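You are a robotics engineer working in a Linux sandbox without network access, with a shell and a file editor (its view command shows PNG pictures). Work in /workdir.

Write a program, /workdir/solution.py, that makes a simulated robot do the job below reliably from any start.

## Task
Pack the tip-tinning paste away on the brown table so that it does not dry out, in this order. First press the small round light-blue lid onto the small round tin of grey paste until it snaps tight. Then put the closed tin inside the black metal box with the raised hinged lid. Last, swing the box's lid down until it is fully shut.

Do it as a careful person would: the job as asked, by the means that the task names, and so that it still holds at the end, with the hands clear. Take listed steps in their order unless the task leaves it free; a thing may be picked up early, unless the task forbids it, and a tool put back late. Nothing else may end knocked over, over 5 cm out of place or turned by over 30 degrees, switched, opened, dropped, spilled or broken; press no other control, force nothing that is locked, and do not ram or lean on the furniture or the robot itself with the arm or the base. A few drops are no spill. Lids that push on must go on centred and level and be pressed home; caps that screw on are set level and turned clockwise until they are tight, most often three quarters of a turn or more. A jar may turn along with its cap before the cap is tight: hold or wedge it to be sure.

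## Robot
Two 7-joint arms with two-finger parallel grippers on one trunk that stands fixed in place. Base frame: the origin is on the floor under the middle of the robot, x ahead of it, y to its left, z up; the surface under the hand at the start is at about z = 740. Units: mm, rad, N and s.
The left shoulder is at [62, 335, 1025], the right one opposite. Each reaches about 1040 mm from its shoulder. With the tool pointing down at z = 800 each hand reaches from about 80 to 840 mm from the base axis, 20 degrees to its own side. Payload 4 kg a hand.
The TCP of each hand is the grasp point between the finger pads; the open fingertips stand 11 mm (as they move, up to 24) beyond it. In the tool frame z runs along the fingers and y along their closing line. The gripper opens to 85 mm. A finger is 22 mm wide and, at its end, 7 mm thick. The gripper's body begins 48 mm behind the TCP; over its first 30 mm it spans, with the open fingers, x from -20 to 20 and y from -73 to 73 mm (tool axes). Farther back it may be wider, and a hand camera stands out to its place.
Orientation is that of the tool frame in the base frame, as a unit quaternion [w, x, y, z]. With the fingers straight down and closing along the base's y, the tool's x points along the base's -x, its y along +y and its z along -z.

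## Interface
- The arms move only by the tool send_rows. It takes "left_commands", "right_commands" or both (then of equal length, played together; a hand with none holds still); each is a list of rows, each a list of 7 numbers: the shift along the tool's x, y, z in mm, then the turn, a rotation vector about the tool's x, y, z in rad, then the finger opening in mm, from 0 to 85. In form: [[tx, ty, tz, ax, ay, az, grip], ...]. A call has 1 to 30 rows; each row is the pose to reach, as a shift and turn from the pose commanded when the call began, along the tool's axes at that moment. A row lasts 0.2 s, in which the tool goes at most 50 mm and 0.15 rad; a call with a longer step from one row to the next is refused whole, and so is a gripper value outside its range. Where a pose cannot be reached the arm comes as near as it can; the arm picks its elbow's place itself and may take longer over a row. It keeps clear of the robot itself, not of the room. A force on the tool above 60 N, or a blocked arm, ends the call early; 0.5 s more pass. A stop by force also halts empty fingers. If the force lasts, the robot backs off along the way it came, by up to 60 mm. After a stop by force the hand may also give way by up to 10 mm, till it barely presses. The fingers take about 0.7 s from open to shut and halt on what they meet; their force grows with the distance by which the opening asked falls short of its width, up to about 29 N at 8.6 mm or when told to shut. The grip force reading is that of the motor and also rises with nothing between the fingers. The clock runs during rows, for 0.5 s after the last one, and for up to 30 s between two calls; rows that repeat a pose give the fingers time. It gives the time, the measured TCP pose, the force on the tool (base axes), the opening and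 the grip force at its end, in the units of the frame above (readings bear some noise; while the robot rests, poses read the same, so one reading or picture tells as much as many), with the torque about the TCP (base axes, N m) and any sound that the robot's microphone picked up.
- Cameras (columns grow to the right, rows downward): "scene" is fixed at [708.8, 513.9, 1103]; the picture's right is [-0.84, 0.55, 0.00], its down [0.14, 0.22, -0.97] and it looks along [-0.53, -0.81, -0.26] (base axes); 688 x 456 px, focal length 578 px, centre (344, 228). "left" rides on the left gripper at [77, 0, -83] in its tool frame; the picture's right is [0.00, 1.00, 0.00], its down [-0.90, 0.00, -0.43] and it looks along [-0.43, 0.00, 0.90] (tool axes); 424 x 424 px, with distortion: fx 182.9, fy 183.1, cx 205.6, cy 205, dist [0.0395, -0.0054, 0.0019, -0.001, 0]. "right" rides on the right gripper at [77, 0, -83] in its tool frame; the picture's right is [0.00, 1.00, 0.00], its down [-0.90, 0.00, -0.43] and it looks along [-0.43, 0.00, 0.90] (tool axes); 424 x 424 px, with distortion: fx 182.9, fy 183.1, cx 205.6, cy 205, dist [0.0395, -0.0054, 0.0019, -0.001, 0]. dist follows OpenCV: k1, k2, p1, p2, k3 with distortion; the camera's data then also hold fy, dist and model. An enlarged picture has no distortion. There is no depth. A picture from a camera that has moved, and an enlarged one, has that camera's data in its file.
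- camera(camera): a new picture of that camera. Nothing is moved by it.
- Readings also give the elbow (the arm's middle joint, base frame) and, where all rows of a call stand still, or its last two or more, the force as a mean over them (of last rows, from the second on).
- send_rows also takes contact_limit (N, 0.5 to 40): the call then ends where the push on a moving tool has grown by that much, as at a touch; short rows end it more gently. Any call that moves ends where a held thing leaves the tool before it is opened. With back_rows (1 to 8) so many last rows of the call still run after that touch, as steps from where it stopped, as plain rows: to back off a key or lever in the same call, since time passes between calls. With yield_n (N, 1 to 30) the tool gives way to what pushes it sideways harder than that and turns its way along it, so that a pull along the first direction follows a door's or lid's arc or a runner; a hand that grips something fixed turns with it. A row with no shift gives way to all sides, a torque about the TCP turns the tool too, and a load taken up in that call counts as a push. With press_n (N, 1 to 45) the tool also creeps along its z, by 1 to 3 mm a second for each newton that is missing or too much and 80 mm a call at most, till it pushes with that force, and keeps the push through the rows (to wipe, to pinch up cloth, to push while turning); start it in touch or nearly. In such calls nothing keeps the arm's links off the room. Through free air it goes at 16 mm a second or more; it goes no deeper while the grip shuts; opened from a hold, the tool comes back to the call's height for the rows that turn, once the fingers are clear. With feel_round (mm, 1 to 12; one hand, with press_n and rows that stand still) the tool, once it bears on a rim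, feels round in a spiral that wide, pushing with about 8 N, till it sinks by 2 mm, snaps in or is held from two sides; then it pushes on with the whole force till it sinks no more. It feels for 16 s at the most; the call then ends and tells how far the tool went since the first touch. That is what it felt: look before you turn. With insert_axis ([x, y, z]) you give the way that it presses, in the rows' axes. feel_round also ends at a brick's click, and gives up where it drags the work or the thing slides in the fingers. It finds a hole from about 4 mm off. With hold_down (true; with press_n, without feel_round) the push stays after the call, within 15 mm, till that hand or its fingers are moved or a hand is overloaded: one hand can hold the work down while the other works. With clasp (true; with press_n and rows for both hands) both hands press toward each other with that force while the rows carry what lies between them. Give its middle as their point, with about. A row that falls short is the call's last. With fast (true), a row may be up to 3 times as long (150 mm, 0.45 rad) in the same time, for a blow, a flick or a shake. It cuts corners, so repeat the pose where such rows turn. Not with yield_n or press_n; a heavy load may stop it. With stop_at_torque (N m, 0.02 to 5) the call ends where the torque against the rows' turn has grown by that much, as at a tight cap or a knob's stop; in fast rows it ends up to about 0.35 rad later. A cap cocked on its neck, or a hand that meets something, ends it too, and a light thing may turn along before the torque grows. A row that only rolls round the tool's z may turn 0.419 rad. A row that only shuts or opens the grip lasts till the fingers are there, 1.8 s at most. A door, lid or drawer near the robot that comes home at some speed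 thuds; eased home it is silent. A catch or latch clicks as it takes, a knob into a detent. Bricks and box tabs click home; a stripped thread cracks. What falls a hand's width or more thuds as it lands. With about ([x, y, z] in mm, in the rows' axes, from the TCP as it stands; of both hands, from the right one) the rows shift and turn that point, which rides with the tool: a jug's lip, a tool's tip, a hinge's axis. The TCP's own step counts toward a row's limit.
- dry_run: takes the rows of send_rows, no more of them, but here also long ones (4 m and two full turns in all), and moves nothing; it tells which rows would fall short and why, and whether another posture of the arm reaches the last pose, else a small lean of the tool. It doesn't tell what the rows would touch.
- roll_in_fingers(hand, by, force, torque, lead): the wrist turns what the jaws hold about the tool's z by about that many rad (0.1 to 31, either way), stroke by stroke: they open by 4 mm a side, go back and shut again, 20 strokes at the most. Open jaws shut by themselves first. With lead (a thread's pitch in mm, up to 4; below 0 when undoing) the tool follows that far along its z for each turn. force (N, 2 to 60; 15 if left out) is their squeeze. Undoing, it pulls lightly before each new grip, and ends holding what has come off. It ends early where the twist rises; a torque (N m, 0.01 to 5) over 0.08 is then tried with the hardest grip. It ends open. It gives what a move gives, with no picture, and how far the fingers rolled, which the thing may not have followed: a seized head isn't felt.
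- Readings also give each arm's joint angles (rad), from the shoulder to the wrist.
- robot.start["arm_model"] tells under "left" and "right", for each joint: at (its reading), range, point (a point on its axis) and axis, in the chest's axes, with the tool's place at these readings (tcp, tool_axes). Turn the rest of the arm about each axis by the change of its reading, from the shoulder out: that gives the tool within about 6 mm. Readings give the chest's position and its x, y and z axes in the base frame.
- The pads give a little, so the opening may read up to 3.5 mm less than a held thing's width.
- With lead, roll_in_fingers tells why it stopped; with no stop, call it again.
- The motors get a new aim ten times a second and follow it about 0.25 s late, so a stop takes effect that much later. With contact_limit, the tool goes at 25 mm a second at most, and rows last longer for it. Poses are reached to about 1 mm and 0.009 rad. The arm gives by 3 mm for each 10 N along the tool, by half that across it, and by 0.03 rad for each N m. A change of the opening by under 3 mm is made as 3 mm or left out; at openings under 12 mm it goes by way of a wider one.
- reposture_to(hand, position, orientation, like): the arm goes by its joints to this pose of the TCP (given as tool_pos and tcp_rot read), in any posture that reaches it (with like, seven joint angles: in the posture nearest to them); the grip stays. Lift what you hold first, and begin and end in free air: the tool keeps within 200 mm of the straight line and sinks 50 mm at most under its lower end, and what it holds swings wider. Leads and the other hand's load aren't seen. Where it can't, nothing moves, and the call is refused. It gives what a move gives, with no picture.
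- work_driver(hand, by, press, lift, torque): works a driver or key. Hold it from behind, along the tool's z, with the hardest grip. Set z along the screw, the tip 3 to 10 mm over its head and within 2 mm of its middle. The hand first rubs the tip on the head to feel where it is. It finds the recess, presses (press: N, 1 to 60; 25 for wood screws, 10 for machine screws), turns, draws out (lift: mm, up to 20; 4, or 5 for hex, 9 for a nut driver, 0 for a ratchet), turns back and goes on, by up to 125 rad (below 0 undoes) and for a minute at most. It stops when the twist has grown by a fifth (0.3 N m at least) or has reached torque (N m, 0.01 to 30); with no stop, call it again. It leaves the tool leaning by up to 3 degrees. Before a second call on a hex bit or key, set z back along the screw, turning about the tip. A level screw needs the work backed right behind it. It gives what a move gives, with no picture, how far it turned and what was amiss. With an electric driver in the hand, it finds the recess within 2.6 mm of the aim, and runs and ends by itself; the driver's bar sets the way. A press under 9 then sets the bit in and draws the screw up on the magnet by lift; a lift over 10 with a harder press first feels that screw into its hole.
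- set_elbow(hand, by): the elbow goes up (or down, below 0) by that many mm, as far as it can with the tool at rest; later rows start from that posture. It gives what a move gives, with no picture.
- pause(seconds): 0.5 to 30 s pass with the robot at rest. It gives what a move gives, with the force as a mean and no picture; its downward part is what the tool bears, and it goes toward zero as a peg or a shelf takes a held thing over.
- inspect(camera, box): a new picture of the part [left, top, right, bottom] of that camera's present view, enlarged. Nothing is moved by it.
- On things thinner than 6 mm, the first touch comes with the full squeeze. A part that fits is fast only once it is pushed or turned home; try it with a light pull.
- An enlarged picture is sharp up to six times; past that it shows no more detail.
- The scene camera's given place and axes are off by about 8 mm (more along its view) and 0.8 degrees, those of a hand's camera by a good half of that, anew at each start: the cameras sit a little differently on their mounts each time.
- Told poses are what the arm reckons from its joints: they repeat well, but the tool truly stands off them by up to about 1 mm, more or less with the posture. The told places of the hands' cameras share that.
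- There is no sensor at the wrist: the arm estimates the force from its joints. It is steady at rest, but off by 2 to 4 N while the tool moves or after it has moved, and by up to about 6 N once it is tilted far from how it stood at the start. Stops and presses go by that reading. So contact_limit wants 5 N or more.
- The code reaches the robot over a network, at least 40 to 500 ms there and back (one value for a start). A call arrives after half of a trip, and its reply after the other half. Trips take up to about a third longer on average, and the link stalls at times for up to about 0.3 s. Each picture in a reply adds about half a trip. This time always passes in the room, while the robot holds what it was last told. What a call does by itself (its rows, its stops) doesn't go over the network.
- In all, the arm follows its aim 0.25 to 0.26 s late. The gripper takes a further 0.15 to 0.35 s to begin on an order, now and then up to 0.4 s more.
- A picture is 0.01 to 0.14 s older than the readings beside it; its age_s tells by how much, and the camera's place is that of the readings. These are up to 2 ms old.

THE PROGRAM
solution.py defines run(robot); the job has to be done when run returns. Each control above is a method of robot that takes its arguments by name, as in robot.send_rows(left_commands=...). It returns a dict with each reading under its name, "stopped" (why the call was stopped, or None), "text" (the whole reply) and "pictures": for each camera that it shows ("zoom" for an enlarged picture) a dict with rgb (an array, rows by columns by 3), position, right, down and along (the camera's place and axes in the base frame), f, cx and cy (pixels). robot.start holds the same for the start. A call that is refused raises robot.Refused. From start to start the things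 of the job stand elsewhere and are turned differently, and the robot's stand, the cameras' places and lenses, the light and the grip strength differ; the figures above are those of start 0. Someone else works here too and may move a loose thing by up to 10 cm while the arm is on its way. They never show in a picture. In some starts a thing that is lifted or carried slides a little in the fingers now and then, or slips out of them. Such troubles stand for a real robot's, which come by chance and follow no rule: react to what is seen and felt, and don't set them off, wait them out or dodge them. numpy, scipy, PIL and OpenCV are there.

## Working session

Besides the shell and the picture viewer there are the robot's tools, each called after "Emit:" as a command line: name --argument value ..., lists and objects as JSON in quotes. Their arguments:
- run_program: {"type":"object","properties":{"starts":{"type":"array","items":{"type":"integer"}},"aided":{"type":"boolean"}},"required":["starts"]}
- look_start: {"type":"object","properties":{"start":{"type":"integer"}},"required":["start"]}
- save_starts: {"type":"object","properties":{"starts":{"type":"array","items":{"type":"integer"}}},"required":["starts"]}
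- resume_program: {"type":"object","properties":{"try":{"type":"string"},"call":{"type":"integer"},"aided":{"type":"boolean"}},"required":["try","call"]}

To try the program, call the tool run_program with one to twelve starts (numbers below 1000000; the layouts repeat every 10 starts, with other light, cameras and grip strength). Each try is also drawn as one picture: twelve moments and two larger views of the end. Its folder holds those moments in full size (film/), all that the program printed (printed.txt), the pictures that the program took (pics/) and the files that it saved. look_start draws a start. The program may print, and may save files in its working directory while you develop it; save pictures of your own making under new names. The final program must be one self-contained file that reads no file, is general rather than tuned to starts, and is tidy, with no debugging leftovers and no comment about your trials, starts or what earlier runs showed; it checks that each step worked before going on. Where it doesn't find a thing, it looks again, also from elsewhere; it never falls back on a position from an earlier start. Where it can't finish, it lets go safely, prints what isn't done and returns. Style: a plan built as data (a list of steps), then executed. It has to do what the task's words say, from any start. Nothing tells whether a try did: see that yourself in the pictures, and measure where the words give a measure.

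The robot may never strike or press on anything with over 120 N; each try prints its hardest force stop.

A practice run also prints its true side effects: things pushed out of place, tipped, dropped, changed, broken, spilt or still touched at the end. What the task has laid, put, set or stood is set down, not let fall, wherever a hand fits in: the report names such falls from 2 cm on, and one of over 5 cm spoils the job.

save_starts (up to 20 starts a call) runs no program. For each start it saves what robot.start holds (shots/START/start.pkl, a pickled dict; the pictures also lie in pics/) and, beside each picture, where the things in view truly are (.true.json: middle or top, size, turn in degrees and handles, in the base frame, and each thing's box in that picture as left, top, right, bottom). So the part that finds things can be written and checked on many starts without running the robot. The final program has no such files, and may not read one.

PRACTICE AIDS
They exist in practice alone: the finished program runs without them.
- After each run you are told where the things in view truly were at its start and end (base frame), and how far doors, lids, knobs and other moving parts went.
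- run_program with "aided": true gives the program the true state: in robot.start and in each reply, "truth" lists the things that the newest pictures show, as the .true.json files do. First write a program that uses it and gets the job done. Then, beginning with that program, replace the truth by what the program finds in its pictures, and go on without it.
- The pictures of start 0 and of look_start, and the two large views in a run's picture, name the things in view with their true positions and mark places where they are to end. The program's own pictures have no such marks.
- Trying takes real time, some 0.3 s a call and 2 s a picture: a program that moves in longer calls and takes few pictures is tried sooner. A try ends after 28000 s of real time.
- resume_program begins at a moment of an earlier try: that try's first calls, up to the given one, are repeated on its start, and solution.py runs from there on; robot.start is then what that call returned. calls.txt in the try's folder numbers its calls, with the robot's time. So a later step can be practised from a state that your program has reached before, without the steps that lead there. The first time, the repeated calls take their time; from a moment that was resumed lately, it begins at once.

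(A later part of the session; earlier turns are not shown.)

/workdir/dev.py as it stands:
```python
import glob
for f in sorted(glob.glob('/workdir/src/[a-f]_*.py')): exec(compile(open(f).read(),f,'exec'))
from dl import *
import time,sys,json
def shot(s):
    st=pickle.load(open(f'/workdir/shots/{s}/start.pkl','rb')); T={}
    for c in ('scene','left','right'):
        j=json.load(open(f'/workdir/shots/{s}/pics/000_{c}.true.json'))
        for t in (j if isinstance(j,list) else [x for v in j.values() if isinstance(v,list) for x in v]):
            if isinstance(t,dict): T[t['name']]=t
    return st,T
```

```bash
cd /workdir && cut -c1-170 runs/011_start38/log.txt | head -95
```

```text
== find_lid_and_tin
locate_box -> True Box(637.1,64.2,42.1,100.8) doubt 5.9 merits [1.07, 1.05, 1.02, 1.01, 0.25] 
identify -> (lid, S([536.54, 94.49, 739.34] r13.5 seen 1.00 tilt 0.0)) [532.0, 96.0, 748.0]
identify -> (tin, S([446.97, 227.78, 747.14] r15.1 seen 0.99 tilt 0.0)) [446.0, 228.0, 748.0]
== make_room_at_tin
== pick_up_lid
  r t=10.9 n=20  p=[451.1, -237.8, 1052.6] yaw=38 Fz=-0.7 w=85.2 g=0.2   
  r t=15.7 n=20  p=[330.0, -420.0, 1100.4] yaw=-109 Fz=-2.1 w=85.2 g=0.2   
choose [474.63, 102.4, 765.3, -3.23] room 15.006
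  l t=20.1 n=18  p=[474.5, 102.7, 931.7] yaw=-185 Fz=-0.8 w=85.2 g=0.1   
  l t=21.7 n=1  p=[474.5, 102.9, 931.8] yaw=-185 Fz=-1.0 w=50.4 g=0.0   
sight -> S([534.96, 97.88, 739.26] r13.5 seen 1.00 tilt 0.0) lid
  l t=24.1 n=7  p=[474.0, 102.4, 932.1] yaw=-133 Fz=0.9 w=50.4 g=0.1   
sight -> S([534.41, 101.98, 740.33] r13.5 seen 1.00 tilt 0.0) lid
  l t=26.6 n=7  p=[474.2, 102.3, 931.9] yaw=-82 Fz=-0.9 w=50.4 g=0.0   
sight -> S([531.33, 103.79, 739.97] r13.5 seen 1.00 tilt 0.0) lid
check_mount -> [530.78, 99.45, 746.0] [0.75, -1.21, -7.4, 0.0, 0.0, 0.0]
sight -> S([530.55, 99.32, 745.78] r13.5 seen 1.00 tilt 0.0) lid
locate_box -> True Box(642.4,62.3,42.1,103.2) doubt 2.2 merits [0.47, 0.46, 0.46, 0.46, -0.53] 
choose [470.78, 104.55, 765.3, -3.23] room 22.855
  l t=32.6 n=14  p=[471.0, 104.8, 932.7] yaw=-185 Fz=-0.8 w=50.4 g=0.0   
  l t=33.5 n=1  p=[471.6, 105.0, 932.7] yaw=-185 Fz=-0.3 w=50.4 g=0.0   
  l t=34.4 n=1  p=[471.1, 105.8, 932.8] yaw=-185 Fz=-0.3 w=50.4 g=0.0   
  l t=35.4 n=1  p=[471.4, 105.9, 933.2] yaw=-185 Fz=-1.0 w=50.4 g=0.1   
  l t=36.4 n=1  p=[471.2, 104.1, 932.8] yaw=-185 Fz=-0.6 w=50.4 g=0.1   
  l t=37.3 n=1  p=[471.0, 103.9, 932.4] yaw=-185 Fz=0.3 w=50.4 g=0.1   
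  l t=44.3 n=16 {'contact_limit': 10} p=[471.1, 104.7, 777.7] yaw=-185 Fz=0.4 w=50.4 g=0.0   
  l t=46.8 n=14 {'contact_limit': 6} p=[471.4, 104.6, 763.1] yaw=-185 Fz=2.3 w=50.4 g=0.1   touch
  l t=47.7 n=1  p=[470.3, 104.3, 767.4] yaw=-185 Fz=1.0 w=50.4 g=0.0   
  l t=50.6 n=6 {'contact_limit': 10} p=[526.2, 100.3, 766.7] yaw=-185 Fz=0.5 w=50.4 g=0.1   
  l t=52.2 n=1  p=[526.0, 100.2, 766.9] yaw=-185 Fz=0.7 w=34.0 g=39.0   
  l t=55.1 n=6 {'contact_limit': 15} p=[470.4, 104.6, 767.5] yaw=-185 Fz=0.9 w=34.0 g=39.1   
  l t=56.4 n=1  p=[470.5, 104.7, 767.2] yaw=-185 Fz=0.9 w=50.0 g=0.0   
  l t=58.5 n=5  p=[470.0, 104.3, 931.7] yaw=-185 Fz=0.8 w=50.0 g=0.1   
  l t=59.4 n=1  p=[470.1, 105.0, 932.0] yaw=-185 Fz=-0.7 w=50.0 g=0.0   
  l t=60.3 n=1  p=[469.9, 104.2, 931.7] yaw=-185 Fz=0.1 w=50.0 g=0.0   
  l t=61.2 n=1  p=[469.9, 104.2, 931.8] yaw=-185 Fz=0.1 w=50.0 g=0.1   
  l t=62.3 n=1  p=[469.5, 104.5, 931.5] yaw=-185 Fz=0.9 w=50.0 g=0.0   
  l t=63.2 n=1  p=[470.3, 103.7, 932.5] yaw=-185 Fz=0.1 w=50.0 g=0.1   
sight -> S([476.14, 102.17, 744.68] r13.5 seen 1.00 tilt 0.0) lid
choose [476.14, 102.17, 760.97, -2.79] room 30.069
  l t=66.3 n=10  p=[476.9, 102.4, 931.9] yaw=-160 Fz=0.5 w=50.0 g=0.1   
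sight -> S([475.42, 102.35, 745.56] r13.5 seen 1.00 tilt 0.0) lid
locate_box -> True Box(646.6,59.0,42.4,104.5) doubt 2.2 merits [0.44, 0.42, 0.42, 0.41, -0.47] 
choose [475.42, 102.35, 760.97, -2.71] room 28.643
  l t=69.4 n=1  p=[474.8, 101.8, 931.9] yaw=-155 Fz=0.3 w=50.0 g=0.1   
  l t=75.2 n=13 {'contact_limit': 10} p=[474.8, 101.8, 804.3] yaw=-155 Fz=-0.4 w=50.0 g=0.2   
locate_box -> True Box(646.6,59.0,42.4,104.5) doubt 2.2 merits [0.37, 0.37, 0.37, 0.36, -0.34] 
sight -> S([475.31, 103.9, 746.29] r13.5 seen 1.00 tilt 0.0) lid
choose [475.31, 103.9, 760.97, -2.71] room 28.842
  l t=79.2 n=5 {'contact_limit': 10} p=[474.8, 103.7, 774.8] yaw=-155 Fz=0.3 w=50.0 g=0.0   
  l t=81.9 n=14 {'contact_limit': 6} p=[475.3, 103.7, 761.1] yaw=-155 Fz=0.9 w=50.0 g=0.1   touch
  l t=83.0 n=1  p=[475.1, 103.4, 765.1] yaw=-155 Fz=-0.8 w=50.0 g=0.0   
sight -> S([475.59, 104.22, 746.13] r13.5 seen 1.00 tilt 0.3) lid
  l t=84.8 n=1  p=[475.2, 103.3, 765.4] yaw=-155 Fz=0.9 w=34.0 g=39.2   
watch_hold -> ([-0.87, 1.27, 19.52], 0.006) hang 25.3
== bring_lid_to_tin
choose [473.53, 254.91, 787.43, -2.36] room 128.327
  l t=87.9 n=10  p=[473.0, 255.2, 787.4] yaw=-135 Fz=-0.5 w=34.0 g=39.1 ELY 409  
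watch_hold -> ([-0.84, 1.45, 19.41], 0.004) hang 25.3
locate_box -> True Box(646.6,59.0,42.4,104.5) doubt 2.2 merits [0.37, 0.37, 0.35, 0.33, 0.29] 
  l t=90.9 n=1  p=[473.0, 255.0, 787.2] yaw=-135 Fz=-0.6 w=34.0 g=38.8 ELY 409  
watch_hold -> ([-0.8, 1.36, 19.35], 0.006) hang 25.3
locate_box -> True Box(646.6,59.0,42.4,104.5) doubt 2.2 merits [0.37, 0.34, 0.34, 0.33, -0.27] 
sight -> S([442.32, 232.66, 750.34] r15.1 seen 0.97 tilt 0.0) tin
== seat_lid
watch_hold -> ([-0.8, 1.36, 19.37], 0.006) hang 25.3
sight -> S([442.33, 232.68, 750.38] r15.1 seen 0.99 tilt 0.0) tin
  l t=95.5 n=3  p=[443.5, 231.9, 787.2] yaw=-135 Fz=-0.4 w=34.0 g=38.7 ELY 390  
  l t=96.5 n=1 {'contact_limit': 10} p=[443.3, 232.0, 778.5] yaw=-135 Fz=-0.4 w=34.0 g=38.7   
  l t=99.2 n=10 {'contact_limit': 6} p=[444.0, 231.9, 773.6] yaw=-135 Fz=0.5 w=34.0 g=39.1   touch
== snap_lid
  l t=101.1 n=6 {'press_n': 12} p=[444.5, 231.8, 773.3] yaw=-135 Fz=10.9 w=34.0 g=39.0   
  l t=103.0 n=6 {'press_n': 17} p=[444.1, 231.9, 772.4] yaw=-135 Fz=16.3 w=34.0 g=38.1  snap 
  l t=104.9 n=6 {'press_n': 4} p=[444.2, 232.0, 772.5] yaw=-135 Fz=4.4 w=34.0 g=38.7  snap 
  l t=106.6 n=1  p=[444.0, 232.2, 772.5] yaw=-135 Fz=-0.7 w=46.0 g=0.1  snap 
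  l t=107.9 n=3  p=[442.9, 231.7, 803.4] yaw=-135 Fz=-0.7 w=46.0 g=0.1 ELY 392 snap 
== level_lid
sight -> S([443.66, 232.88, 753.16] r13.5 seen 1.00 tilt 0.0) lid
  l t=109.8 n=4  p=[443.4, 231.8, 933.0] yaw=-135 Fz=-0.1 w=46.0 g=0.1 ELY 406 snap 
== find_closed_tin
locate_box -> True Box(642.1,56.8,42.4,105.5) doubt 2.2 merits [0.49, 0.45, 0.45, 0.45, 0.41] 
identify -> (lid, S([443.92, 231.35, 752.59] r13.5 seen 1.00 tilt 0.0)) [444.0, 228.0, 748.13]
== pick_up_tin
choose [642.14, 56.79, 767.87, 0.17] room 9.010
choose [443.86, 231.3, 761.1, 0.17] room 135.683
  l t=117.1 n=20  p=[443.5, 231.7, 931.7] yaw=3 Fz=0.0 w=46.0 g=0.2  snap 
  l t=118.0 n=1  p=[444.5, 230.9, 931.6] yaw=10 Fz=0.2 w=46.0 g=0.1  snap 
  l t=119.3 n=1  p=[444.4, 231.0, 931.5] yaw=10 Fz=0.2 w=50.0 g=0.0  snap 
sight -> S([444.3, 230.27, 752.53] r13.5 seen 1.00 tilt 0.0) lid
locate_box -> True Box(643.5,64.1,42.6,104.6) doubt 2.2 merits [0.47, 0.42, 0.42, 0.37, 0.33] 
choose [444.3, 230.27, 761.1, 0.17] room 130.175
  l t=122.3 n=1  p=[444.4, 231.0, 931.5] yaw=10 Fz=0.3 w=50.0 g=0.1  snap 
  l t=128.1 n=13 {'contact_limit': 10} p=[444.0, 230.8, 804.9] yaw=10 Fz=1.3 w=50.0 g=0.0  snap 
locate_box -> True Box(643.5,64.1,42.6,104.6) doubt 2.2 merits [0.38, 0.38, 0.38, 0.38, 0.38] 
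```

View /workdir/runs/011_start38/film.png

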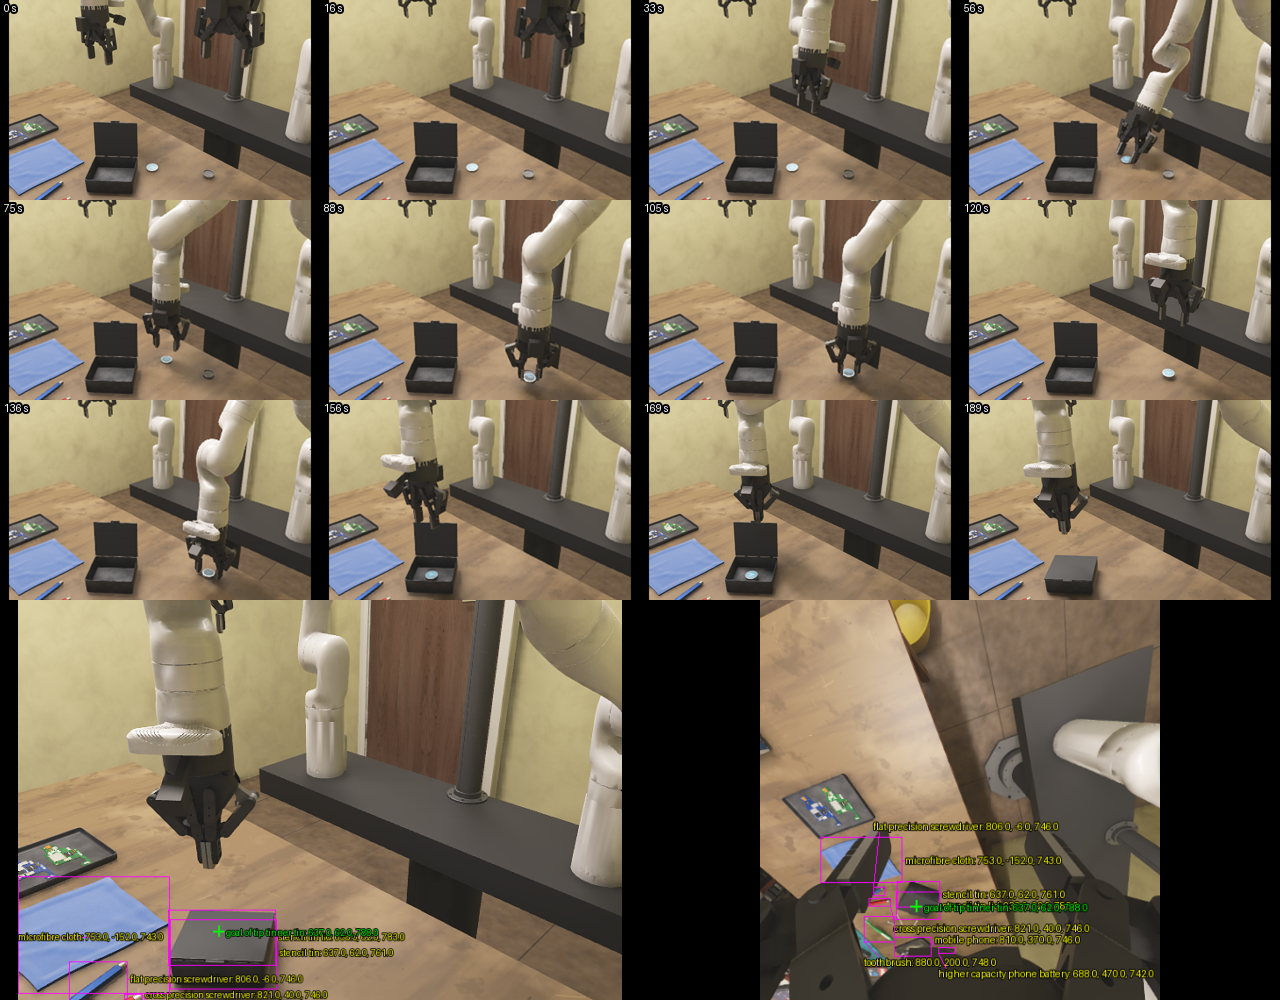

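```bash
cd /workdir && for r in 011_start38 011_start48 010_start22 010_start27 010_start29; do echo $r; grep -E "^locate_box|^== (pick|set_|swing|bring)" runs/$r/log.txt | sed -E 's/locate_box -> True Box//; s/merits \[([-0-9.]+),.*/m\1/' | tr '\n' '|' ; echo; done; cat boxdev.py | head -40
```

```text
011_start38
(637.1,64.2,42.1,100.8) doubt 5.9 m1.07|== pick_up_lid|(642.4,62.3,42.1,103.2) doubt 2.2 m0.47|(646.6,59.0,42.4,104.5) doubt 2.2 m0.44|(646.6,59.0,42.4,104.5) doubt 2.2 m0.37|== bring_lid_to_tin|(646.6,59.0,42.4,104.5) doubt 2.2 m0.37|(646.6,59.0,42.4,104.5) doubt 2.2 m0.37|(642.1,56.8,42.4,105.5) doubt 2.2 m0.49|== pick_up_tin|(643.5,64.1,42.6,104.6) doubt 2.2 m0.47|(643.5,64.1,42.6,104.6) doubt 2.2 m0.38|== set_tin_into_box|(639.3,55.9,42.3,106.2) doubt 2.0 m0.42|(634.9,59.7,42.4,105.8) doubt 1.9 m0.47|(634.0,60.2,41.9,105.0) doubt 1.9 m0.66|== swing_flap|(634.2,60.2,41.9,105.3) doubt 1.9 m0.66|(636.5,60.7,41.9,100.8) doubt 1.9 m0.64|(636.5,59.6,41.8,99.7) doubt 1.9 m0.61|(635.0,58.0,41.2,6.4) doubt 1.9 m0.52|
011_start48
(642.0,66.5,41.4,101.6) doubt 6.4 m1.08|== pick_up_lid|(643.5,61.2,42.0,101.2) doubt 2.2 m0.51|(642.8,61.8,41.6,101.7) doubt 2.2 m0.72|(642.8,61.8,41.6,101.7) doubt 2.2 m0.52|== bring_lid_to_tin|(642.8,61.8,41.6,101.7) doubt 2.2 m0.51|(642.8,61.8,41.6,101.7) doubt 2.2 m0.5|(639.8,57.0,41.5,101.1) doubt 2.2 m0.6|== pick_up_tin|(641.7,63.0,41.9,101.5) doubt 2.2 m0.61|(641.7,63.0,41.9,101.5) doubt 2.2 m0.51|== set_tin_into_box|(638.8,55.6,41.8,100.8) doubt 2.0 m0.56|(635.7,61.2,41.3,101.4) doubt 1.8 m0.72|(635.4,62.7,41.5,101.2) doubt 1.8 m0.78|== swing_flap|(635.7,62.7,41.5,101.1) doubt 1.8 m0.77|(637.7,61.9,41.8,100.3) doubt 1.8 m0.92|(637.8,61.5,41.7,99.5) doubt 1.8 m0.86|(635.8,60.2,41.3,5.2) doubt 1.9 m0.7|
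010_start22
(367.7,-256.6,47.3,100.3) doubt 6.0 m0.97|== pick_up_lid|(370.2,-255.7,47.3,100.4) doubt 5.8 m0.69|(371.0,-255.1,47.2,100.5) doubt 5.8 m0.71|== bring_lid_to_tin|(371.7,-254.7,47.1,100.5) doubt 5.8 m0.69|(371.9,-255.5,47.1,100.6) doubt 5.7 m0.67|== pick_up_tin|(370.4,-254.9,47.1,100.9) doubt 5.7 m0.26|(370.4,-254.9,47.0,101.0) doubt 5.7 m0.28|== set_tin_into_box|(369.3,-258.6,47.0,100.7) doubt 3.7 m0.33|(370.2,-260.9,47.3,101.2) doubt 1.8 m0.63|(370.6,-260.9,47.9,101.0) doubt 1.8 m0.61|(371.6,-260.2,47.2,100.8) doubt 1.8 m0.8|== swing_flap|(371.7,-260.1,47.1,101.1) doubt 1.8 m0.81|(374.1,-258.5,47.4,100.4) doubt 1.8 m0.84|(373.8,-258.5,47.5,100.4) doubt 1.8 m0.65|(370.9,-260.7,48.2,5.2) doubt 1.8 m0.62|
010_start27
(522.3,-279.6,87.6,100.7) doubt 6.1 m0.86|== pick_up_lid|(523.9,-276.6,88.1,100.8) doubt 5.8 m0.65|(524.3,-275.4,87.8,100.7) doubt 5.8 m0.6|== bring_lid_to_tin|(524.6,-274.0,87.7,100.6) doubt 5.8 m0.64|(524.4,-273.4,87.7,100.8) doubt 5.8 m0.63|(513.3,-278.0,87.6,102.1) doubt 2.5 m0.83|== pick_up_tin|(519.1,-281.6,87.7,101.4) doubt 2.5 m0.5|(519.1,-281.6,87.7,101.4) doubt 2.5 m0.49|== set_tin_into_box|(515.7,-279.4,87.5,101.9) doubt 2.5 m0.63|(515.9,-279.0,88.3,102.1) doubt 1.9 m0.5|(515.6,-278.3,87.6,102.2) doubt 1.9 m0.78|== swing_flap|(515.2,-278.3,87.6,102.1) doubt 1.9 m0.76|(516.7,-276.7,87.3,100.6) doubt 1.9 m0.81|(517.2,-276.1,87.6,100.1) doubt 1.9 m0.9|(516.3,-279.6,88.5,6.6) doubt 1.9 m0.64|
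010_start29
(417.1,-303.1,149.4,100.3) doubt 6.0 m1.01|== pick_up_lid|(416.3,-300.2,149.2,99.9) doubt 3.8 m0.35|(416.3,-300.2,149.2,99.9) doubt 3.8 m0.32|== bring_lid_to_tin|(416.3,-300.2,149.2,99.9) doubt 3.8 m0.29|(417.1,-303.0,148.9,99.8) doubt 3.5 m0.34|(425.3,-301.4,149.3,99.7) doubt 2.1 m0.52|== pick_up_tin|(424.5,-299.1,149.2,99.9) doubt 2.1 m0.38|(424.5,-299.1,149.2,99.9) doubt 2.1 m0.32|== set_tin_into_box|(422.7,-301.8,149.8,100.1) doubt 2.0 m0.41|(421.7,-300.3,149.1,99.8) doubt 1.8 m0.49|(421.1,-300.1,149.2,100.4) doubt 1.8 m0.65|== swing_flap|(421.3,-300.1,149.0,100.1) doubt 1.8 m0.6|(417.7,-297.1,148.7,100.0) doubt 1.8 m0.5|(416.2,-296.6,148.6,100.1) doubt 1.8 m0.42|(420.2,-300.0,149.4,7.8) doubt 1.8 m0.82|
from dev import *
def true_box(T):
    c=np.array(T['stencil tin']['centre'],float); f=c-np.array(T['stencil tin lid']['pivot']); return Box(c[0],c[1],np.arctan2(f[1],f[0]),np.radians(T['stencil tin lid']['now']),740.)
def draw(bv,box):
    im=np.array(bv.view.picture['rgb']).copy(); hd=np.isnan(bv.image); im[hd,1]=np.minimum(im[hd,1],225)+30
    p,o,on=outline(box,bv.view.position,MANY_EDGE_POINTS,2.0)
    for u in bv.view.project(p[on]): cv2.circle(im,tuple(map(int,np.round(u))),1,(255,0,0),-1)
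    return im
def global_box(V):
    g=level_grid(np.array([480.,0,0]),560,18).reshape(-1,3); g=g[np.minimum(*(strain(h,g) for h in HANDS))<1.05]
    return search_box(V,g,np.arange(24)*np.pi/12,[np.radians(100)],740.)
def err(b,t): return f'{b.x-t.x:5.1f} {b.y-t.y:5.1f} {np.degrees(wrap(b.facing-t.facing)):6.1f} {np.degrees(b.flap-t.flap):5.1f}'
def wrong(f,t): return abs(wrap(f.box.facing-t.facing))>0.15 or np.hypot(f.box.x-t.x,f.box.y-t.y)>20
HD=np.array([4,4,5,.005,.005,.005]); SD=np.array([6,6,12,.012,.012,.012]); CD=np.array([1,1,1.5,.003,.003,.003])
if __name__=='__main__' and sys.argv[1]=='a':
    for s in range(20):
        st,T=shot(s); t=true_box(T); R=robot_spheres(st); t0=time.time()
        V=[BoxView(View(st['pictures'][c]),R,SD if c=='scene' else HD) for c in ('left','right','scene')]
        F=global_box(V); t1=time.time()
        G=sorted([fit_box(V,f) for f in F[:8]],key=lambda g:-g.merit); g=G[0]
        far=[f for f in G if wrong(f,t)]
        print(s,f'{g.merit:.2f} sd {g.doubt:.1f}',err(g.box,t),f'(other {far[0].merit:.2f} {err(far[0].box,t)})' if far else '',f'{t1-t0:.1f} {time.time()-t1:.1f}')
if __name__=='__main__' and sys.argv[1]=='b':
    M=pickle.load(open('/tmp/mounts.pkl','rb')); rng=np.random.default_rng(0); A=[];L=[]
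    for r in RUNS[4:]:
        D=load(r); line=r[4:]+': '
        for k,d in enumerate(D):
            if d['tag']=='scene' or (d['tag']=='box_full' and k>30):
                h=D[k-1] if d['tag']=='scene' else d
                if 'dist' not in h['pic']: continue
                R=robot_spheres(d['now']); t=true_box(d['truth'])
                V=[BoxView(View(h['pic'],M.get((r,h['hand']),np.zeros(6))),R,CD)]+([BoxView(View(d['pic']),R,SD)] if d['tag']=='scene' else [])
                a=rng.uniform(0,6.3); p=t._replace(x=t.x+80*np.cos(a),y=t.y+80*np.sin(a),facing=t.facing+rng.uniform(-.4,.4))
                F=search_box(V,level_grid(np.array([p.x,p.y,0]),126,14).reshape(-1,3),p.facing+np.radians(np.arange(-45,46,15)),[t.flap],740.)
                G=sorted([fit_box(V,f) for f in [p]+F[:3]],key=lambda g:-g.merit); g=G[0]; far=[f.merit for f in G if wrong(f,t)]
                own=fit_box(V,t)
                line+=f"{h['tag'][:4]} {own.merit:.2f}/{max(far+[-1]):.2f} e{np.hypot(g.box.x-t.x,g.box.y-t.y):.0f}({g.doubt:.0f}){'!' if wrong(g,t) else ''} | "
                if wrong(g,t) or own.merit<0.12: A+=[draw(v,t) for v in V]; L+=[r+h['tag']]*len(V)
        print(line)
    if A: sheet(A[:12],L,'box.png',4,480)
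```

Emit:
run_program --starts '[30,31,32,33,34,35,36,37,39,40,41,43]'

```text
start 30: the program ran to its end; ended at 164 s after 144 calls; force stops 0; side effects: none; picture: runs/012_start30/film.png
truly, at the start (base frame, mm): tip tinner tin middle [404.0, 49.0, 745.0], turned -148.0 degrees; stencil tin middle [481.0, -155.0, 761.0], turned -68.0 degrees; stencil tin lid middle [537.0, -132.0, 831.0], turned to 100.0 degrees (shut 0.0, open 110.0); phone mainboard middle [635.0, -416.0, 746.0], turned -89.0 degrees; board tray middle [665.0, -415.0, 747.0], turned -88.0 degrees; phone mainboard middle [700.0, -414.0, 746.0], turned -86.0 degrees; tip tinner lid middle [480.0, 50.0, 743.0], turned -90.0 degrees; microfibre cloth middle [703.0, -202.0, 743.0], its own corners [[605.0, -109.0, 743.0], [609.0, -295.0, 743.0], [795.0, -292.0, 743.0], [791.0, -107.0, 743.0]], 100% lying open; cotton swab middle [726.0, 118.0, 742.0], turned -96.0 degrees; cross precision screwdriver middle [771.0, -10.0, 746.0], turned -6.0 degrees; cotton swab middle [688.0, 179.0, 742.0], turned -138.0 degrees; flat precision screwdriver middle [756.0, -56.0, 746.0], turned 14.0 degrees; cleaner lid middle [759.0, -690.0, 856.0], turned to -0.0 degrees (shut 0.0, open 105.0); cotton swab middle [762.0, 150.0, 742.0], turned -66.0 degrees
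truly, at the end (base frame, mm): stencil tin middle [481.0, -155.0, 761.0], turned -68.0 degrees; stencil tin lid middle [481.0, -155.0, 783.0], turned to -0.0 degrees (shut 0.0, open 110.0); tip tinner lid middle [482.0, -157.0, 754.0], turned -146.0 degrees; microfibre cloth middle [703.0, -202.0, 743.0], its own corners [[605.0, -109.0, 743.0], [609.0, -295.0, 743.0], [795.0, -292.0, 743.0], [791.0, -107.0, 743.0]], 100% lying open; flat precision screwdriver middle [756.0, -56.0, 746.0], turned 14.0 degrees; phone mainboard middle [635.0, -416.0, 746.0], turned -89.0 degrees; board tray middle [665.0, -415.0, 747.0], turned -88.0 degrees; cross precision screwdriver middle [771.0, -10.0, 746.0], turned -6.0 degrees; phone mainboard middle [700.0, -414.0, 746.0], turned -86.0 degrees; cotton swab middle [726.0, 118.0, 742.0], turned -96.0 degrees
truly, parts that move: stencil tin lid turns from 0 (shut) to 110 (open) degrees: 100 at the start, -0 to 100 on the way, -0 at the end; cleaner lid turns from 0 (shut) to 105 (open) degrees: -0 at the start, -0 to -0 on the way, -0 at the end
setback: the left arm stopped in row 6 (left hand): the held thing left the tool; the commanded pose is now the 
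done: the lid pressed onto the tin
done: the closed tin put into the box
done: the box shut

start 31: the program ran to its end; ended at 167 s after 124 calls; force stops 0; side effects: none; picture: runs/012_start31/film.png
truly, at the start (base frame, mm): tip tinner tin middle [413.0, -179.0, 745.0], turned 61.0 degrees; stencil tin middle [460.0, -21.0, 761.0], turned -132.0 degrees; stencil tin lid middle [505.0, -61.0, 831.0], turned to 100.0 degrees (shut 0.0, open 110.0); tip tinner lid middle [480.0, 100.0, 743.0], turned -90.0 degrees; phone mainboard middle [635.0, -366.0, 746.0], turned -89.0 degrees; board tray middle [665.0, -365.0, 747.0], turned -88.0 degrees; phone mainboard middle [700.0, -364.0, 746.0], turned -86.0 degrees; microfibre cloth middle [703.0, -152.0, 743.0], its own corners [[605.0, -59.0, 743.0], [609.0, -245.0, 743.0], [795.0, -242.0, 743.0], [791.0, -57.0, 743.0]], 100% lying open; cotton swab middle [688.0, 229.0, 742.0], turned -138.0 degrees
truly, at the end (base frame, mm): stencil tin middle [460.0, -21.0, 761.0], turned -132.0 degrees; stencil tin lid middle [460.0, -21.0, 783.0], turned to -0.0 degrees (shut 0.0, open 110.0); tip tinner lid middle [465.0, -17.0, 754.0], turned -80.0 degrees; flat precision screwdriver middle [756.0, -6.0, 746.0], turned 14.0 degrees; microfibre cloth middle [703.0, -152.0, 743.0], its own corners [[605.0, -59.0, 743.0], [609.0, -245.0, 743.0], [795.0, -242.0, 743.0], [791.0, -57.0, 743.0]], 100% lying open; cross precision screwdriver middle [771.0, 40.0, 746.0], turned -6.0 degrees; cotton swab middle [726.0, 168.0, 742.0], turned -96.0 degrees; cotton swab middle [688.0, 229.0, 742.0], turned -138.0 degrees; cotton swab middle [762.0, 200.0, 742.0], turned -66.0 degrees
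truly, parts that move: stencil tin lid turns from 0 (shut) to 110 (open) degrees: 100 at the start, -0 to 100 on the way, -0 at the end
done: the lid pressed onto the tin
done: the closed tin put into the box
done: the box shut

start 32: the program ran to its end; ended at 160 s after 121 calls; force stops 0; side effects: none; picture: runs/012_start32/film.png
truly, at the start (base frame, mm): tip tinner tin middle [341.0, 73.0, 745.0], turned -79.0 degrees; stencil tin middle [373.0, -258.0, 761.0], turned 138.0 degrees; stencil tin lid middle [332.0, -303.0, 831.0], turned to 100.0 degrees (shut 0.0, open 110.0); phone mainboard middle [635.0, -366.0, 746.0], turned -89.0 degrees; tip tinner lid middle [480.0, 100.0, 743.0], turned -90.0 degrees; board tray middle [665.0, -365.0, 747.0], turned -88.0 degrees; flat precision screwdriver middle [756.0, -6.0, 746.0], turned 14.0 degrees; phone mainboard middle [700.0, -364.0, 746.0], turned -86.0 degrees; microfibre cloth middle [703.0, -152.0, 743.0], its own corners [[605.0, -59.0, 743.0], [609.0, -245.0, 743.0], [795.0, -242.0, 743.0], [791.0, -56.0, 743.0]], 100% lying open; cross precision screwdriver middle [771.0, 40.0, 746.0], turned -6.0 degrees; cleaner lid middle [759.0, -640.0, 856.0], turned to -0.0 degrees (shut 0.0, open 105.0); cotton swab middle [726.0, 168.0, 742.0], turned -96.0 degrees
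truly, at the end (base frame, mm): stencil tin middle [373.0, -258.0, 761.0], turned 138.0 degrees; stencil tin lid middle [373.0, -258.0, 783.0], turned to -0.0 degrees (shut 0.0, open 110.0); tip tinner lid middle [376.0, -260.0, 754.0], turned -88.0 degrees; phone mainboard middle [635.0, -366.0, 746.0], turned -89.0 degrees; board tray middle [665.0, -365.0, 747.0], turned -88.0 degrees; microfibre cloth middle [703.0, -152.0, 743.0], its own corners [[605.0, -59.0, 743.0], [609.0, -245.0, 743.0], [795.0, -242.0, 743.0], [791.0, -56.0, 743.0]], 100% lying open; phone mainboard middle [700.0, -364.0, 746.0], turned -86.0 degrees
truly, parts that move: stencil tin lid turns from 0 (shut) to 110 (open) degrees: 100 at the start, -0 to 100 on the way, -0 at the end; cleaner lid turns from 0 (shut) to 105 (open) degrees: -0 at the start, -0 to -0 on the way, -0 at the end
done: the lid pressed onto the tin
done: the closed tin put into the box
done: the box shut

start 33: the program ran to its end; ended at 187 s after 120 calls; force stops 0; side effects: none; picture: runs/012_start33/film.png
truly, at the start (base frame, mm): tip tinner tin middle [413.0, 98.0, 745.0], turned -115.0 degrees; stencil tin middle [513.0, 25.0, 761.0], turned -172.0 degrees; stencil tin lid middle [521.0, -35.0, 831.0], turned to 100.0 degrees (shut 0.0, open 110.0); tip tinner lid middle [480.0, 150.0, 743.0], turned -90.0 degrees; cotton swab middle [688.0, 280.0, 742.0], turned -138.0 degrees; microfibre cloth middle [703.0, -102.0, 743.0], its own corners [[605.0, -9.0, 743.0], [609.0, -195.0, 743.0], [795.0, -192.0, 743.0], [791.0, -6.0, 743.0]], 100% lying open; cotton swab middle [726.0, 218.0, 742.0], turned -96.0 degrees; phone mainboard middle [635.0, -316.0, 746.0], turned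 -89.0 degrees; board tray middle [665.0, -315.0, 747.0], turned -88.0 degrees; cotton swab middle [761.0, 250.0, 742.0], turned -66.0 degrees; flat precision screwdriver middle [756.0, 44.0, 746.0], turned 14.0 degrees; higher capacity phone battery middle [638.0, 520.0, 742.0], turned -121.0 degrees; phone mainboard middle [700.0, -314.0, 746.0], turned -86.0 degrees
truly, at the end (base frame, mm): stencil tin middle [513.0, 25.0, 761.0], turned -172.0 degrees; stencil tin lid middle [513.0, 25.0, 783.0], turned to -0.0 degrees (shut 0.0, open 110.0); tip tinner lid middle [514.0, 27.0, 754.0], turned 55.0 degrees; flat precision screwdriver middle [756.0, 44.0, 746.0], turned 14.0 degrees; cross precision screwdriver middle [771.0, 90.0, 746.0], turned -6.0 degrees; microfibre cloth middle [703.0, -102.0, 743.0], its own corners [[605.0, -9.0, 743.0], [609.0, -195.0, 743.0], [795.0, -192.0, 743.0], [791.0, -6.0, 743.0]], 100% lying open; toothbrush middle [830.0, 250.0, 748.0], turned -82.0 degrees; phone mainboard middle [635.0, -316.0, 746.0], turned -89.0 degrees; board tray middle [665.0, -315.0, 747.0], turned -88.0 degrees; steel parts dish middle [915.0, 45.0, 749.0], turned -90.0 degrees
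truly, parts that move: stencil tin lid turns from 0 (shut) to 110 (open) degrees: 100 at the start, -0 to 100 on the way, -0 at the end
done: the lid pressed onto the tin
done: the closed tin put into the box
done: the box shut

start 34: the program ran to its end; ended at 154 s after 132 calls; force stops 0; side effects: none; picture: runs/012_start34/film.png
truly, at the start (base frame, mm): tip tinner tin middle [527.0, 0.0, 745.0], turned -115.0 degrees; stencil tin middle [512.0, -300.0, 761.0], turned -138.0 degrees; stencil tin lid middle [553.0, -345.0, 831.0], turned to 100.0 degrees (shut 0.0, open 110.0); tip tinner lid middle [530.0, 150.0, 743.0], turned -90.0 degrees; cleaner lid middle [809.0, -590.0, 856.0], turned to -0.0 degrees (shut 0.0, open 105.0); cleaner start button middle [742.0, -651.0, 780.0], slid to -0.0 (shut 0.0, open 2.0); flat precision screwdriver middle [806.0, 44.0, 746.0], turned 14.0 degrees; cross precision screwdriver middle [821.0, 90.0, 746.0], turned -6.0 degrees; phone mainboard middle [685.0, -316.0, 746.0], turned -89.0 degrees; ultrasonic cleaner middle [810.0, -590.0, 796.0], turned -90.0 degrees
truly, at the end (base frame, mm): stencil tin middle [512.0, -300.0, 761.0], turned -138.0 degrees; stencil tin lid middle [512.0, -300.0, 783.0], turned to -0.0 degrees (shut 0.0, open 110.0); tip tinner lid middle [516.0, -308.0, 754.0], turned -90.0 degrees; phone mainboard middle [685.0, -316.0, 746.0], turned -89.0 degrees; board tray middle [715.0, -315.0, 747.0], turned -88.0 degrees; phone mainboard middle [750.0, -314.0, 746.0], turned -86.0 degrees; microfibre cloth middle [753.0, -102.0, 743.0], its own corners [[655.0, -9.0, 743.0], [659.0, -195.0, 743.0], [845.0, -192.0, 743.0], [841.0, -7.0, 743.0]], 100%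 lying open
truly, parts that move: stencil tin lid turns from 0 (shut) to 110 (open) degrees: 100 at the start, -0 to 100 on the way, -0 at the end; cleaner lid turns from 0 (shut) to 105 (open) degrees: -0 at the start, -0 to -0 on the way, -0 at the end; cleaner start button slides from 0 (shut) to 2 (open) mm: -0 at the start, -0 to -0 on the way, -0 at the end
done: the lid pressed onto the tin
done: the closed tin put into the box
done: the box shut

start 35: the program ran to its end; ended at 121 s after 111 calls; force stops 0; side effects: none; picture: runs/012_start35/film.png
truly, at the start (base frame, mm): tip tinner tin middle [483.0, -93.0, 745.0], turned 175.0 degrees; stencil tin middle [393.0, -284.0, 761.0], turned 154.0 degrees; stencil tin lid middle [367.0, -338.0, 831.0], turned to 100.0 degrees (shut 0.0, open 110.0); tip tinner lid middle [480.0, 50.0, 743.0], turned -90.0 degrees; phone mainboard middle [635.0, -416.0, 746.0], turned -89.0 degrees; board tray middle [665.0, -415.0, 747.0], turned -88.0 degrees; phone mainboard middle [700.0, -414.0, 746.0], turned -86.0 degrees
truly, at the end (base frame, mm): stencil tin middle [393.0, -284.0, 761.0], turned 154.0 degrees; stencil tin lid middle [393.0, -284.0, 783.0], turned to -0.0 degrees (shut 0.0, open 110.0); tip tinner lid middle [392.0, -291.0, 754.0], turned -90.0 degrees; phone mainboard middle [635.0, -416.0, 746.0], turned -89.0 degrees; board tray middle [665.0, -415.0, 747.0], turned -88.0 degrees; microfibre cloth middle [703.0, -202.0, 743.0], its own corners [[605.0, -109.0, 743.0], [609.0, -295.0, 743.0], [795.0, -292.0, 743.0], [791.0, -106.0, 743.0]], 100% lying open; phone mainboard middle [700.0, -414.0, 746.0], turned -86.0 degrees; flat precision screwdriver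 middle [756.0, -56.0, 746.0], turned 14.0 degrees
truly, parts that move: stencil tin lid turns from 0 (shut) to 110 (open) degrees: 100 at the start, -0 to 100 on the way, -0 at the end
done: the lid pressed onto the tin
done: the closed tin put into the box
done: the box shut

start 36: the program ran to its end; ended at 201 s after 138 calls; force stops 0; side effects: none; picture: runs/012_start36/film.png
truly, at the start (base frame, mm): tip tinner tin middle [335.0, -66.0, 745.0], turned -53.0 degrees; stencil tin middle [379.0, -241.0, 761.0], turned -125.0 degrees; stencil tin lid middle [428.0, -276.0, 831.0], turned to 100.0 degrees (shut 0.0, open 110.0); tip tinner lid middle [480.0, 50.0, 743.0], turned -90.0 degrees; phone mainboard middle [635.0, -416.0, 746.0], turned -89.0 degrees; board tray middle [665.0, -415.0, 747.0], turned -88.0 degrees; phone mainboard middle [700.0, -414.0, 746.0], turned -86.0 degrees; cleaner lid middle [759.0, -690.0, 856.0], turned to -0.0 degrees (shut 0.0, open 105.0)
truly, at the end (base frame, mm): stencil tin middle [379.0, -241.0, 761.0], turned -125.0 degrees; stencil tin lid middle [379.0, -241.0, 783.0], turned to -0.0 degrees (shut 0.0, open 110.0); tip tinner lid middle [379.0, -245.0, 754.0], turned -90.0 degrees; phone mainboard middle [635.0, -416.0, 746.0], turned -89.0 degrees; microfibre cloth middle [703.0, -202.0, 743.0], its own corners [[605.0, -109.0, 743.0], [609.0, -295.0, 743.0], [795.0, -292.0, 743.0], [791.0, -107.0, 743.0]], 100% lying open; board tray middle [665.0, -415.0, 747.0], turned -88.0 degrees; phone mainboard middle [700.0, -414.0, 746.0], turned -86.0 degrees
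truly, parts that move: stencil tin lid turns from 0 (shut) to 110 (open) degrees: 100 at the start, -0 to 100 on the way, -0 at the end; cleaner lid turns from 0 (shut) to 105 (open) degrees: -0 at the start, -0 to -0 on the way, -0 at the end
done: the lid pressed onto the tin
done: the closed tin put into the box
done: the box shut

start 37: the program ran to its end; ended at 160 s after 123 calls; force stops 0; side effects: none; picture: runs/012_start37/film.png
truly, at the start (base frame, mm): tip tinner tin middle [437.0, -51.0, 745.0], turned 144.0 degrees; stencil tin middle [517.0, -276.0, 761.0], turned 177.0 degrees; stencil tin lid middle [514.0, -336.0, 831.0], turned to 100.0 degrees (shut 0.0, open 110.0); tip tinner lid middle [530.0, 100.0, 743.0], turned -90.0 degrees; phone mainboard middle [685.0, -366.0, 746.0], turned -89.0 degrees
truly, at the end (base frame, mm): stencil tin middle [517.0, -276.0, 761.0], turned 177.0 degrees; stencil tin lid middle [517.0, -275.0, 783.0], turned to -0.0 degrees (shut 0.0, open 110.0); tip tinner lid middle [517.0, -283.0, 754.0], turned -90.0 degrees; phone mainboard middle [685.0, -366.0, 746.0], turned -89.0 degrees; board tray middle [715.0, -365.0, 747.0], turned -88.0 degrees; microfibre cloth middle [753.0, -152.0, 743.0], its own corners [[655.0, -59.0, 743.0], [659.0, -245.0, 743.0], [845.0, -242.0, 743.0], [841.0, -56.0, 743.0]], 100% lying open; phone mainboard middle [750.0, -364.0, 746.0], turned -86.0 degrees; cross precision screwdriver middle [821.0, 40.0, 746.0], turned -6.0 degrees
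truly, parts that move: stencil tin lid turns from 0 (shut) to 110 (open) degrees: 100 at the start, -0 to 100 on the way, -0 at the end; cleaner lid turns from 0 (shut) to 105 (open) degrees: -0 at the start, -0 to -0 on the way, -0 at the end; cleaner start button slides from 0 (shut) to 2 (open) mm: -0 at the start, -0 to -0 on the way, -0 at the end
done: the lid pressed onto the tin
done: the closed tin put into the box
done: the box shut

start 39: the program ran to its end; ended at 190 s after 120 calls; force stops 0; side effects: none; picture: runs/012_start39/film.png
truly, at the start (base frame, mm): tip tinner tin middle [302.0, -200.0, 745.0], turned 169.0 degrees; stencil tin middle [420.0, -299.0, 761.0], turned -120.0 degrees; stencil tin lid middle [472.0, -329.0, 831.0], turned to 100.0 degrees (shut 0.0, open 110.0); tip tinner lid middle [430.0, 50.0, 743.0], turned -90.0 degrees; flat precision screwdriver middle [706.0, -56.0, 746.0], turned 14.0 degrees; cross precision screwdriver middle [721.0, -10.0, 746.0], turned -6.0 degrees; cotton swab middle [676.0, 118.0, 742.0], turned -96.0 degrees; phone mainboard middle [585.0, -416.0, 746.0], turned -89.0 degrees; cleaner lid middle [709.0, -690.0, 856.0], turned to -0.0 degrees (shut 0.0, open 105.0); cotton swab middle [638.0, 180.0, 742.0], turned -138.0 degrees; board tray middle [615.0, -415.0, 747.0], turned -88.0 degrees; microfibre cloth middle [653.0, -202.0, 743.0], its own corners [[555.0, -109.0, 743.0], [559.0, -295.0, 743.0], [745.0, -292.0, 743.0], [741.0, -106.0, 743.0]], 100% lying open; cotton swab middle [711.0, 150.0, 742.0], turned -66.0 degrees; phone mainboard middle [650.0, -414.0, 746.0], turned -86.0 degrees; toothbrush middle [780.0, 150.0, 748.0], turned -82.0 degrees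; ultrasonic cleaner middle [710.0, -690.0, 796.0], turned -90.0 degrees
truly, at the end (base frame, mm): stencil tin middle [420.0, -299.0, 761.0], turned -120.0 degrees; stencil tin lid middle [420.0, -299.0, 783.0], turned to -0.0 degrees (shut 0.0, open 110.0); tip tinner lid middle [424.0, -301.0, 754.0], turned -90.0 degrees; phone mainboard middle [585.0, -416.0, 746.0], turned -89.0 degrees; board tray middle [615.0, -415.0, 747.0], turned -88.0 degrees; microfibre cloth middle [653.0, -202.0, 743.0], its own corners [[555.0, -109.0, 743.0], [559.0, -295.0, 743.0], [745.0, -292.0, 743.0], [741.0, -106.0, 743.0]], 100% lying open; flat precision screwdriver middle [706.0, -56.0, 746.0], turned 14.0 degrees
truly, parts that move: stencil tin lid turns from 0 (shut) to 110 (open) degrees: 100 at the start, -0 to 100 on the way, -0 at the end; cleaner lid turns from 0 (shut) to 105 (open) degrees: -0 at the start, -0 to -0 on the way, -0 at the end
done: the lid pressed onto the tin
done: the closed tin put into the box
done: the box shut

start 40: the program ran to its end; ended at 183 s after 122 calls; force stops 0; side effects: none; picture: runs/012_start40/film.png
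truly, at the start (base frame, mm): tip tinner tin middle [404.0, 49.0, 745.0], turned -148.0 degrees; stencil tin middle [481.0, -155.0, 761.0], turned -68.0 degrees; stencil tin lid middle [537.0, -132.0, 831.0], turned to 100.0 degrees (shut 0.0, open 110.0); tip tinner lid middle [480.0, 50.0, 743.0], turned -90.0 degrees; phone mainboard middle [635.0, -416.0, 746.0], turned -89.0 degrees; board tray middle [665.0, -415.0, 747.0], turned -88.0 degrees
truly, at the end (base frame, mm): stencil tin middle [481.0, -155.0, 761.0], turned -68.0 degrees; stencil tin lid middle [481.0, -155.0, 783.0], turned to -0.0 degrees (shut 0.0, open 110.0); tip tinner lid middle [484.0, -158.0, 754.0], turned -135.0 degrees; microfibre cloth middle [703.0, -202.0, 743.0], its own corners [[605.0, -109.0, 743.0], [609.0, -295.0, 743.0], [795.0, -292.0, 743.0], [791.0, -107.0, 743.0]], 100% lying open; flat precision screwdriver middle [756.0, -56.0, 746.0], turned 14.0 degrees; phone mainboard middle [635.0, -416.0, 746.0], turned -89.0 degrees; board tray middle [665.0, -415.0, 747.0], turned -88.0 degrees; cross precision screwdriver middle [771.0, -10.0, 746.0], turned -6.0 degrees; phone mainboard middle [700.0, -414.0, 746.0], turned -86.0 degrees; cotton swab middle [726.0, 118.0, 742.0], turned -96.0 degrees
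truly, parts that move: stencil tin lid turns from 0 (shut) to 110 (open) degrees: 100 at the start, -0 to 100 on the way, -0 at the end
done: the lid pressed onto the tin
done: the closed tin put into the box
done: the box shut

start 41: the program ran to its end; ended at 214 s after 148 calls; force stops 0; side effects: none; picture: runs/012_start41/film.png
truly, at the start (base frame, mm): tip tinner tin middle [413.0, -179.0, 745.0], turned 61.0 degrees; stencil tin middle [460.0, -21.0, 761.0], turned -132.0 degrees; stencil tin lid middle [505.0, -61.0, 831.0], turned to 100.0 degrees (shut 0.0, open 110.0); tip tinner lid middle [480.0, 100.0, 743.0], turned -90.0 degrees; phone mainboard middle [635.0, -366.0, 746.0], turned -89.0 degrees; board tray middle [665.0, -365.0, 747.0], turned -88.0 degrees; microfibre cloth middle [703.0, -152.0, 743.0], its own corners [[605.0, -59.0, 743.0], [609.0, -245.0, 743.0], [795.0, -242.0, 743.0], [791.0, -57.0, 743.0]], 100% lying open; phone mainboard middle [700.0, -364.0, 746.0], turned -86.0 degrees; cotton swab middle [688.0, 229.0, 742.0], turned -138.0 degrees; cotton swab middle [726.0, 168.0, 742.0], turned -96.0 degrees; cross precision screwdriver middle [771.0, 40.0, 746.0], turned -6.0 degrees; flat precision screwdriver middle [756.0, -6.0, 746.0], turned 14.0 degrees
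truly, at the end (base frame, mm): stencil tin middle [460.0, -21.0, 761.0], turned -132.0 degrees; stencil tin lid middle [460.0, -21.0, 783.0], turned to -0.0 degrees (shut 0.0, open 110.0); tip tinner lid middle [465.0, -18.0, 754.0], turned -80.0 degrees; flat precision screwdriver middle [756.0, -6.0, 746.0], turned 14.0 degrees; microfibre cloth middle [703.0, -152.0, 743.0], its own corners [[605.0, -59.0, 743.0], [609.0, -245.0, 743.0], [795.0, -242.0, 743.0], [791.0, -57.0, 743.0]], 100% lying open; cross precision screwdriver middle [771.0, 40.0, 746.0], turned -6.0 degrees; cotton swab middle [726.0, 168.0, 742.0], turned -96.0 degrees; cotton swab middle [688.0, 229.0, 742.0], turned -138.0 degrees; cotton swab middle [762.0, 200.0, 742.0], turned -66.0 degrees
truly, parts that move: stencil tin lid turns from 0 (shut) to 110 (open) degrees: 100 at the start, -0 to 100 on the way, -0 at the end
setback: the lid is not where it was
done: the lid pressed onto the tin
done: the closed tin put into the box
done: the box shut

start 43: the program ran to its end; ended at 156 s after 117 calls; force stops 0; side effects: none; picture: runs/012_start43/film.png
truly, at the start (base frame, mm): tip tinner tin middle [413.0, 98.0, 745.0], turned -115.0 degrees; stencil tin middle [513.0, 25.0, 761.0], turned -172.0 degrees; stencil tin lid middle [521.0, -35.0, 831.0], turned to 100.0 degrees (shut 0.0, open 110.0); tip tinner lid middle [480.0, 150.0, 743.0], turned -90.0 degrees; phone mainboard middle [635.0, -316.0, 746.0], turned -89.0 degrees; microfibre cloth middle [703.0, -102.0, 743.0], its own corners [[605.0, -9.0, 743.0], [609.0, -195.0, 743.0], [795.0, -192.0, 743.0], [791.0, -7.0, 743.0]], 100% lying open; board tray middle [665.0, -315.0, 747.0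], turned -88.0 degrees; phone mainboard middle [700.0, -314.0, 746.0], turned -86.0 degrees; cotton swab middle [688.0, 279.0, 742.0], turned -138.0 degrees; cotton swab middle [726.0, 218.0, 742.0], turned -96.0 degrees; cotton swab middle [762.0, 250.0, 742.0], turned -66.0 degrees; higher capacity phone battery middle [638.0, 520.0, 742.0], turned -121.0 degrees; cross precision screwdriver middle [771.0, 90.0, 746.0], turned -6.0 degrees; mobile phone middle [760.0, 420.0, 746.0], turned -78.0 degrees
truly, at the end (base frame, mm): stencil tin middle [513.0, 25.0, 761.0], turned -172.0 degrees; stencil tin lid middle [513.0, 25.0, 783.0], turned to -0.0 degrees (shut 0.0, open 110.0); tip tinner lid middle [512.0, 20.0, 754.0], turned 65.0 degrees; flat precision screwdriver middle [756.0, 44.0, 746.0], turned 14.0 degrees; cross precision screwdriver middle [771.0, 90.0, 746.0], turned -6.0 degrees; microfibre cloth middle [703.0, -102.0, 743.0], its own corners [[605.0, -9.0, 743.0], [609.0, -195.0, 743.0], [795.0, -192.0, 743.0], [791.0, -7.0, 743.0]], 100% lying open; toothbrush middle [830.0, 250.0, 748.0], turned -82.0 degrees; phone mainboard middle [635.0, -316.0, 746.0], turned -89.0 degrees; board tray middle [665.0, -315.0, 747.0], turned -88.0 degrees; steel parts dish middle [915.0, 45.0, 749.0], turned -90.0 degrees
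truly, parts that move: stencil tin lid turns from 0 (shut) to 110 (open) degrees: 100 at the start, -0 to 100 on the way, -0 at the end
done: the lid pressed onto the tin
done: the closed tin put into the box
done: the box shut
```

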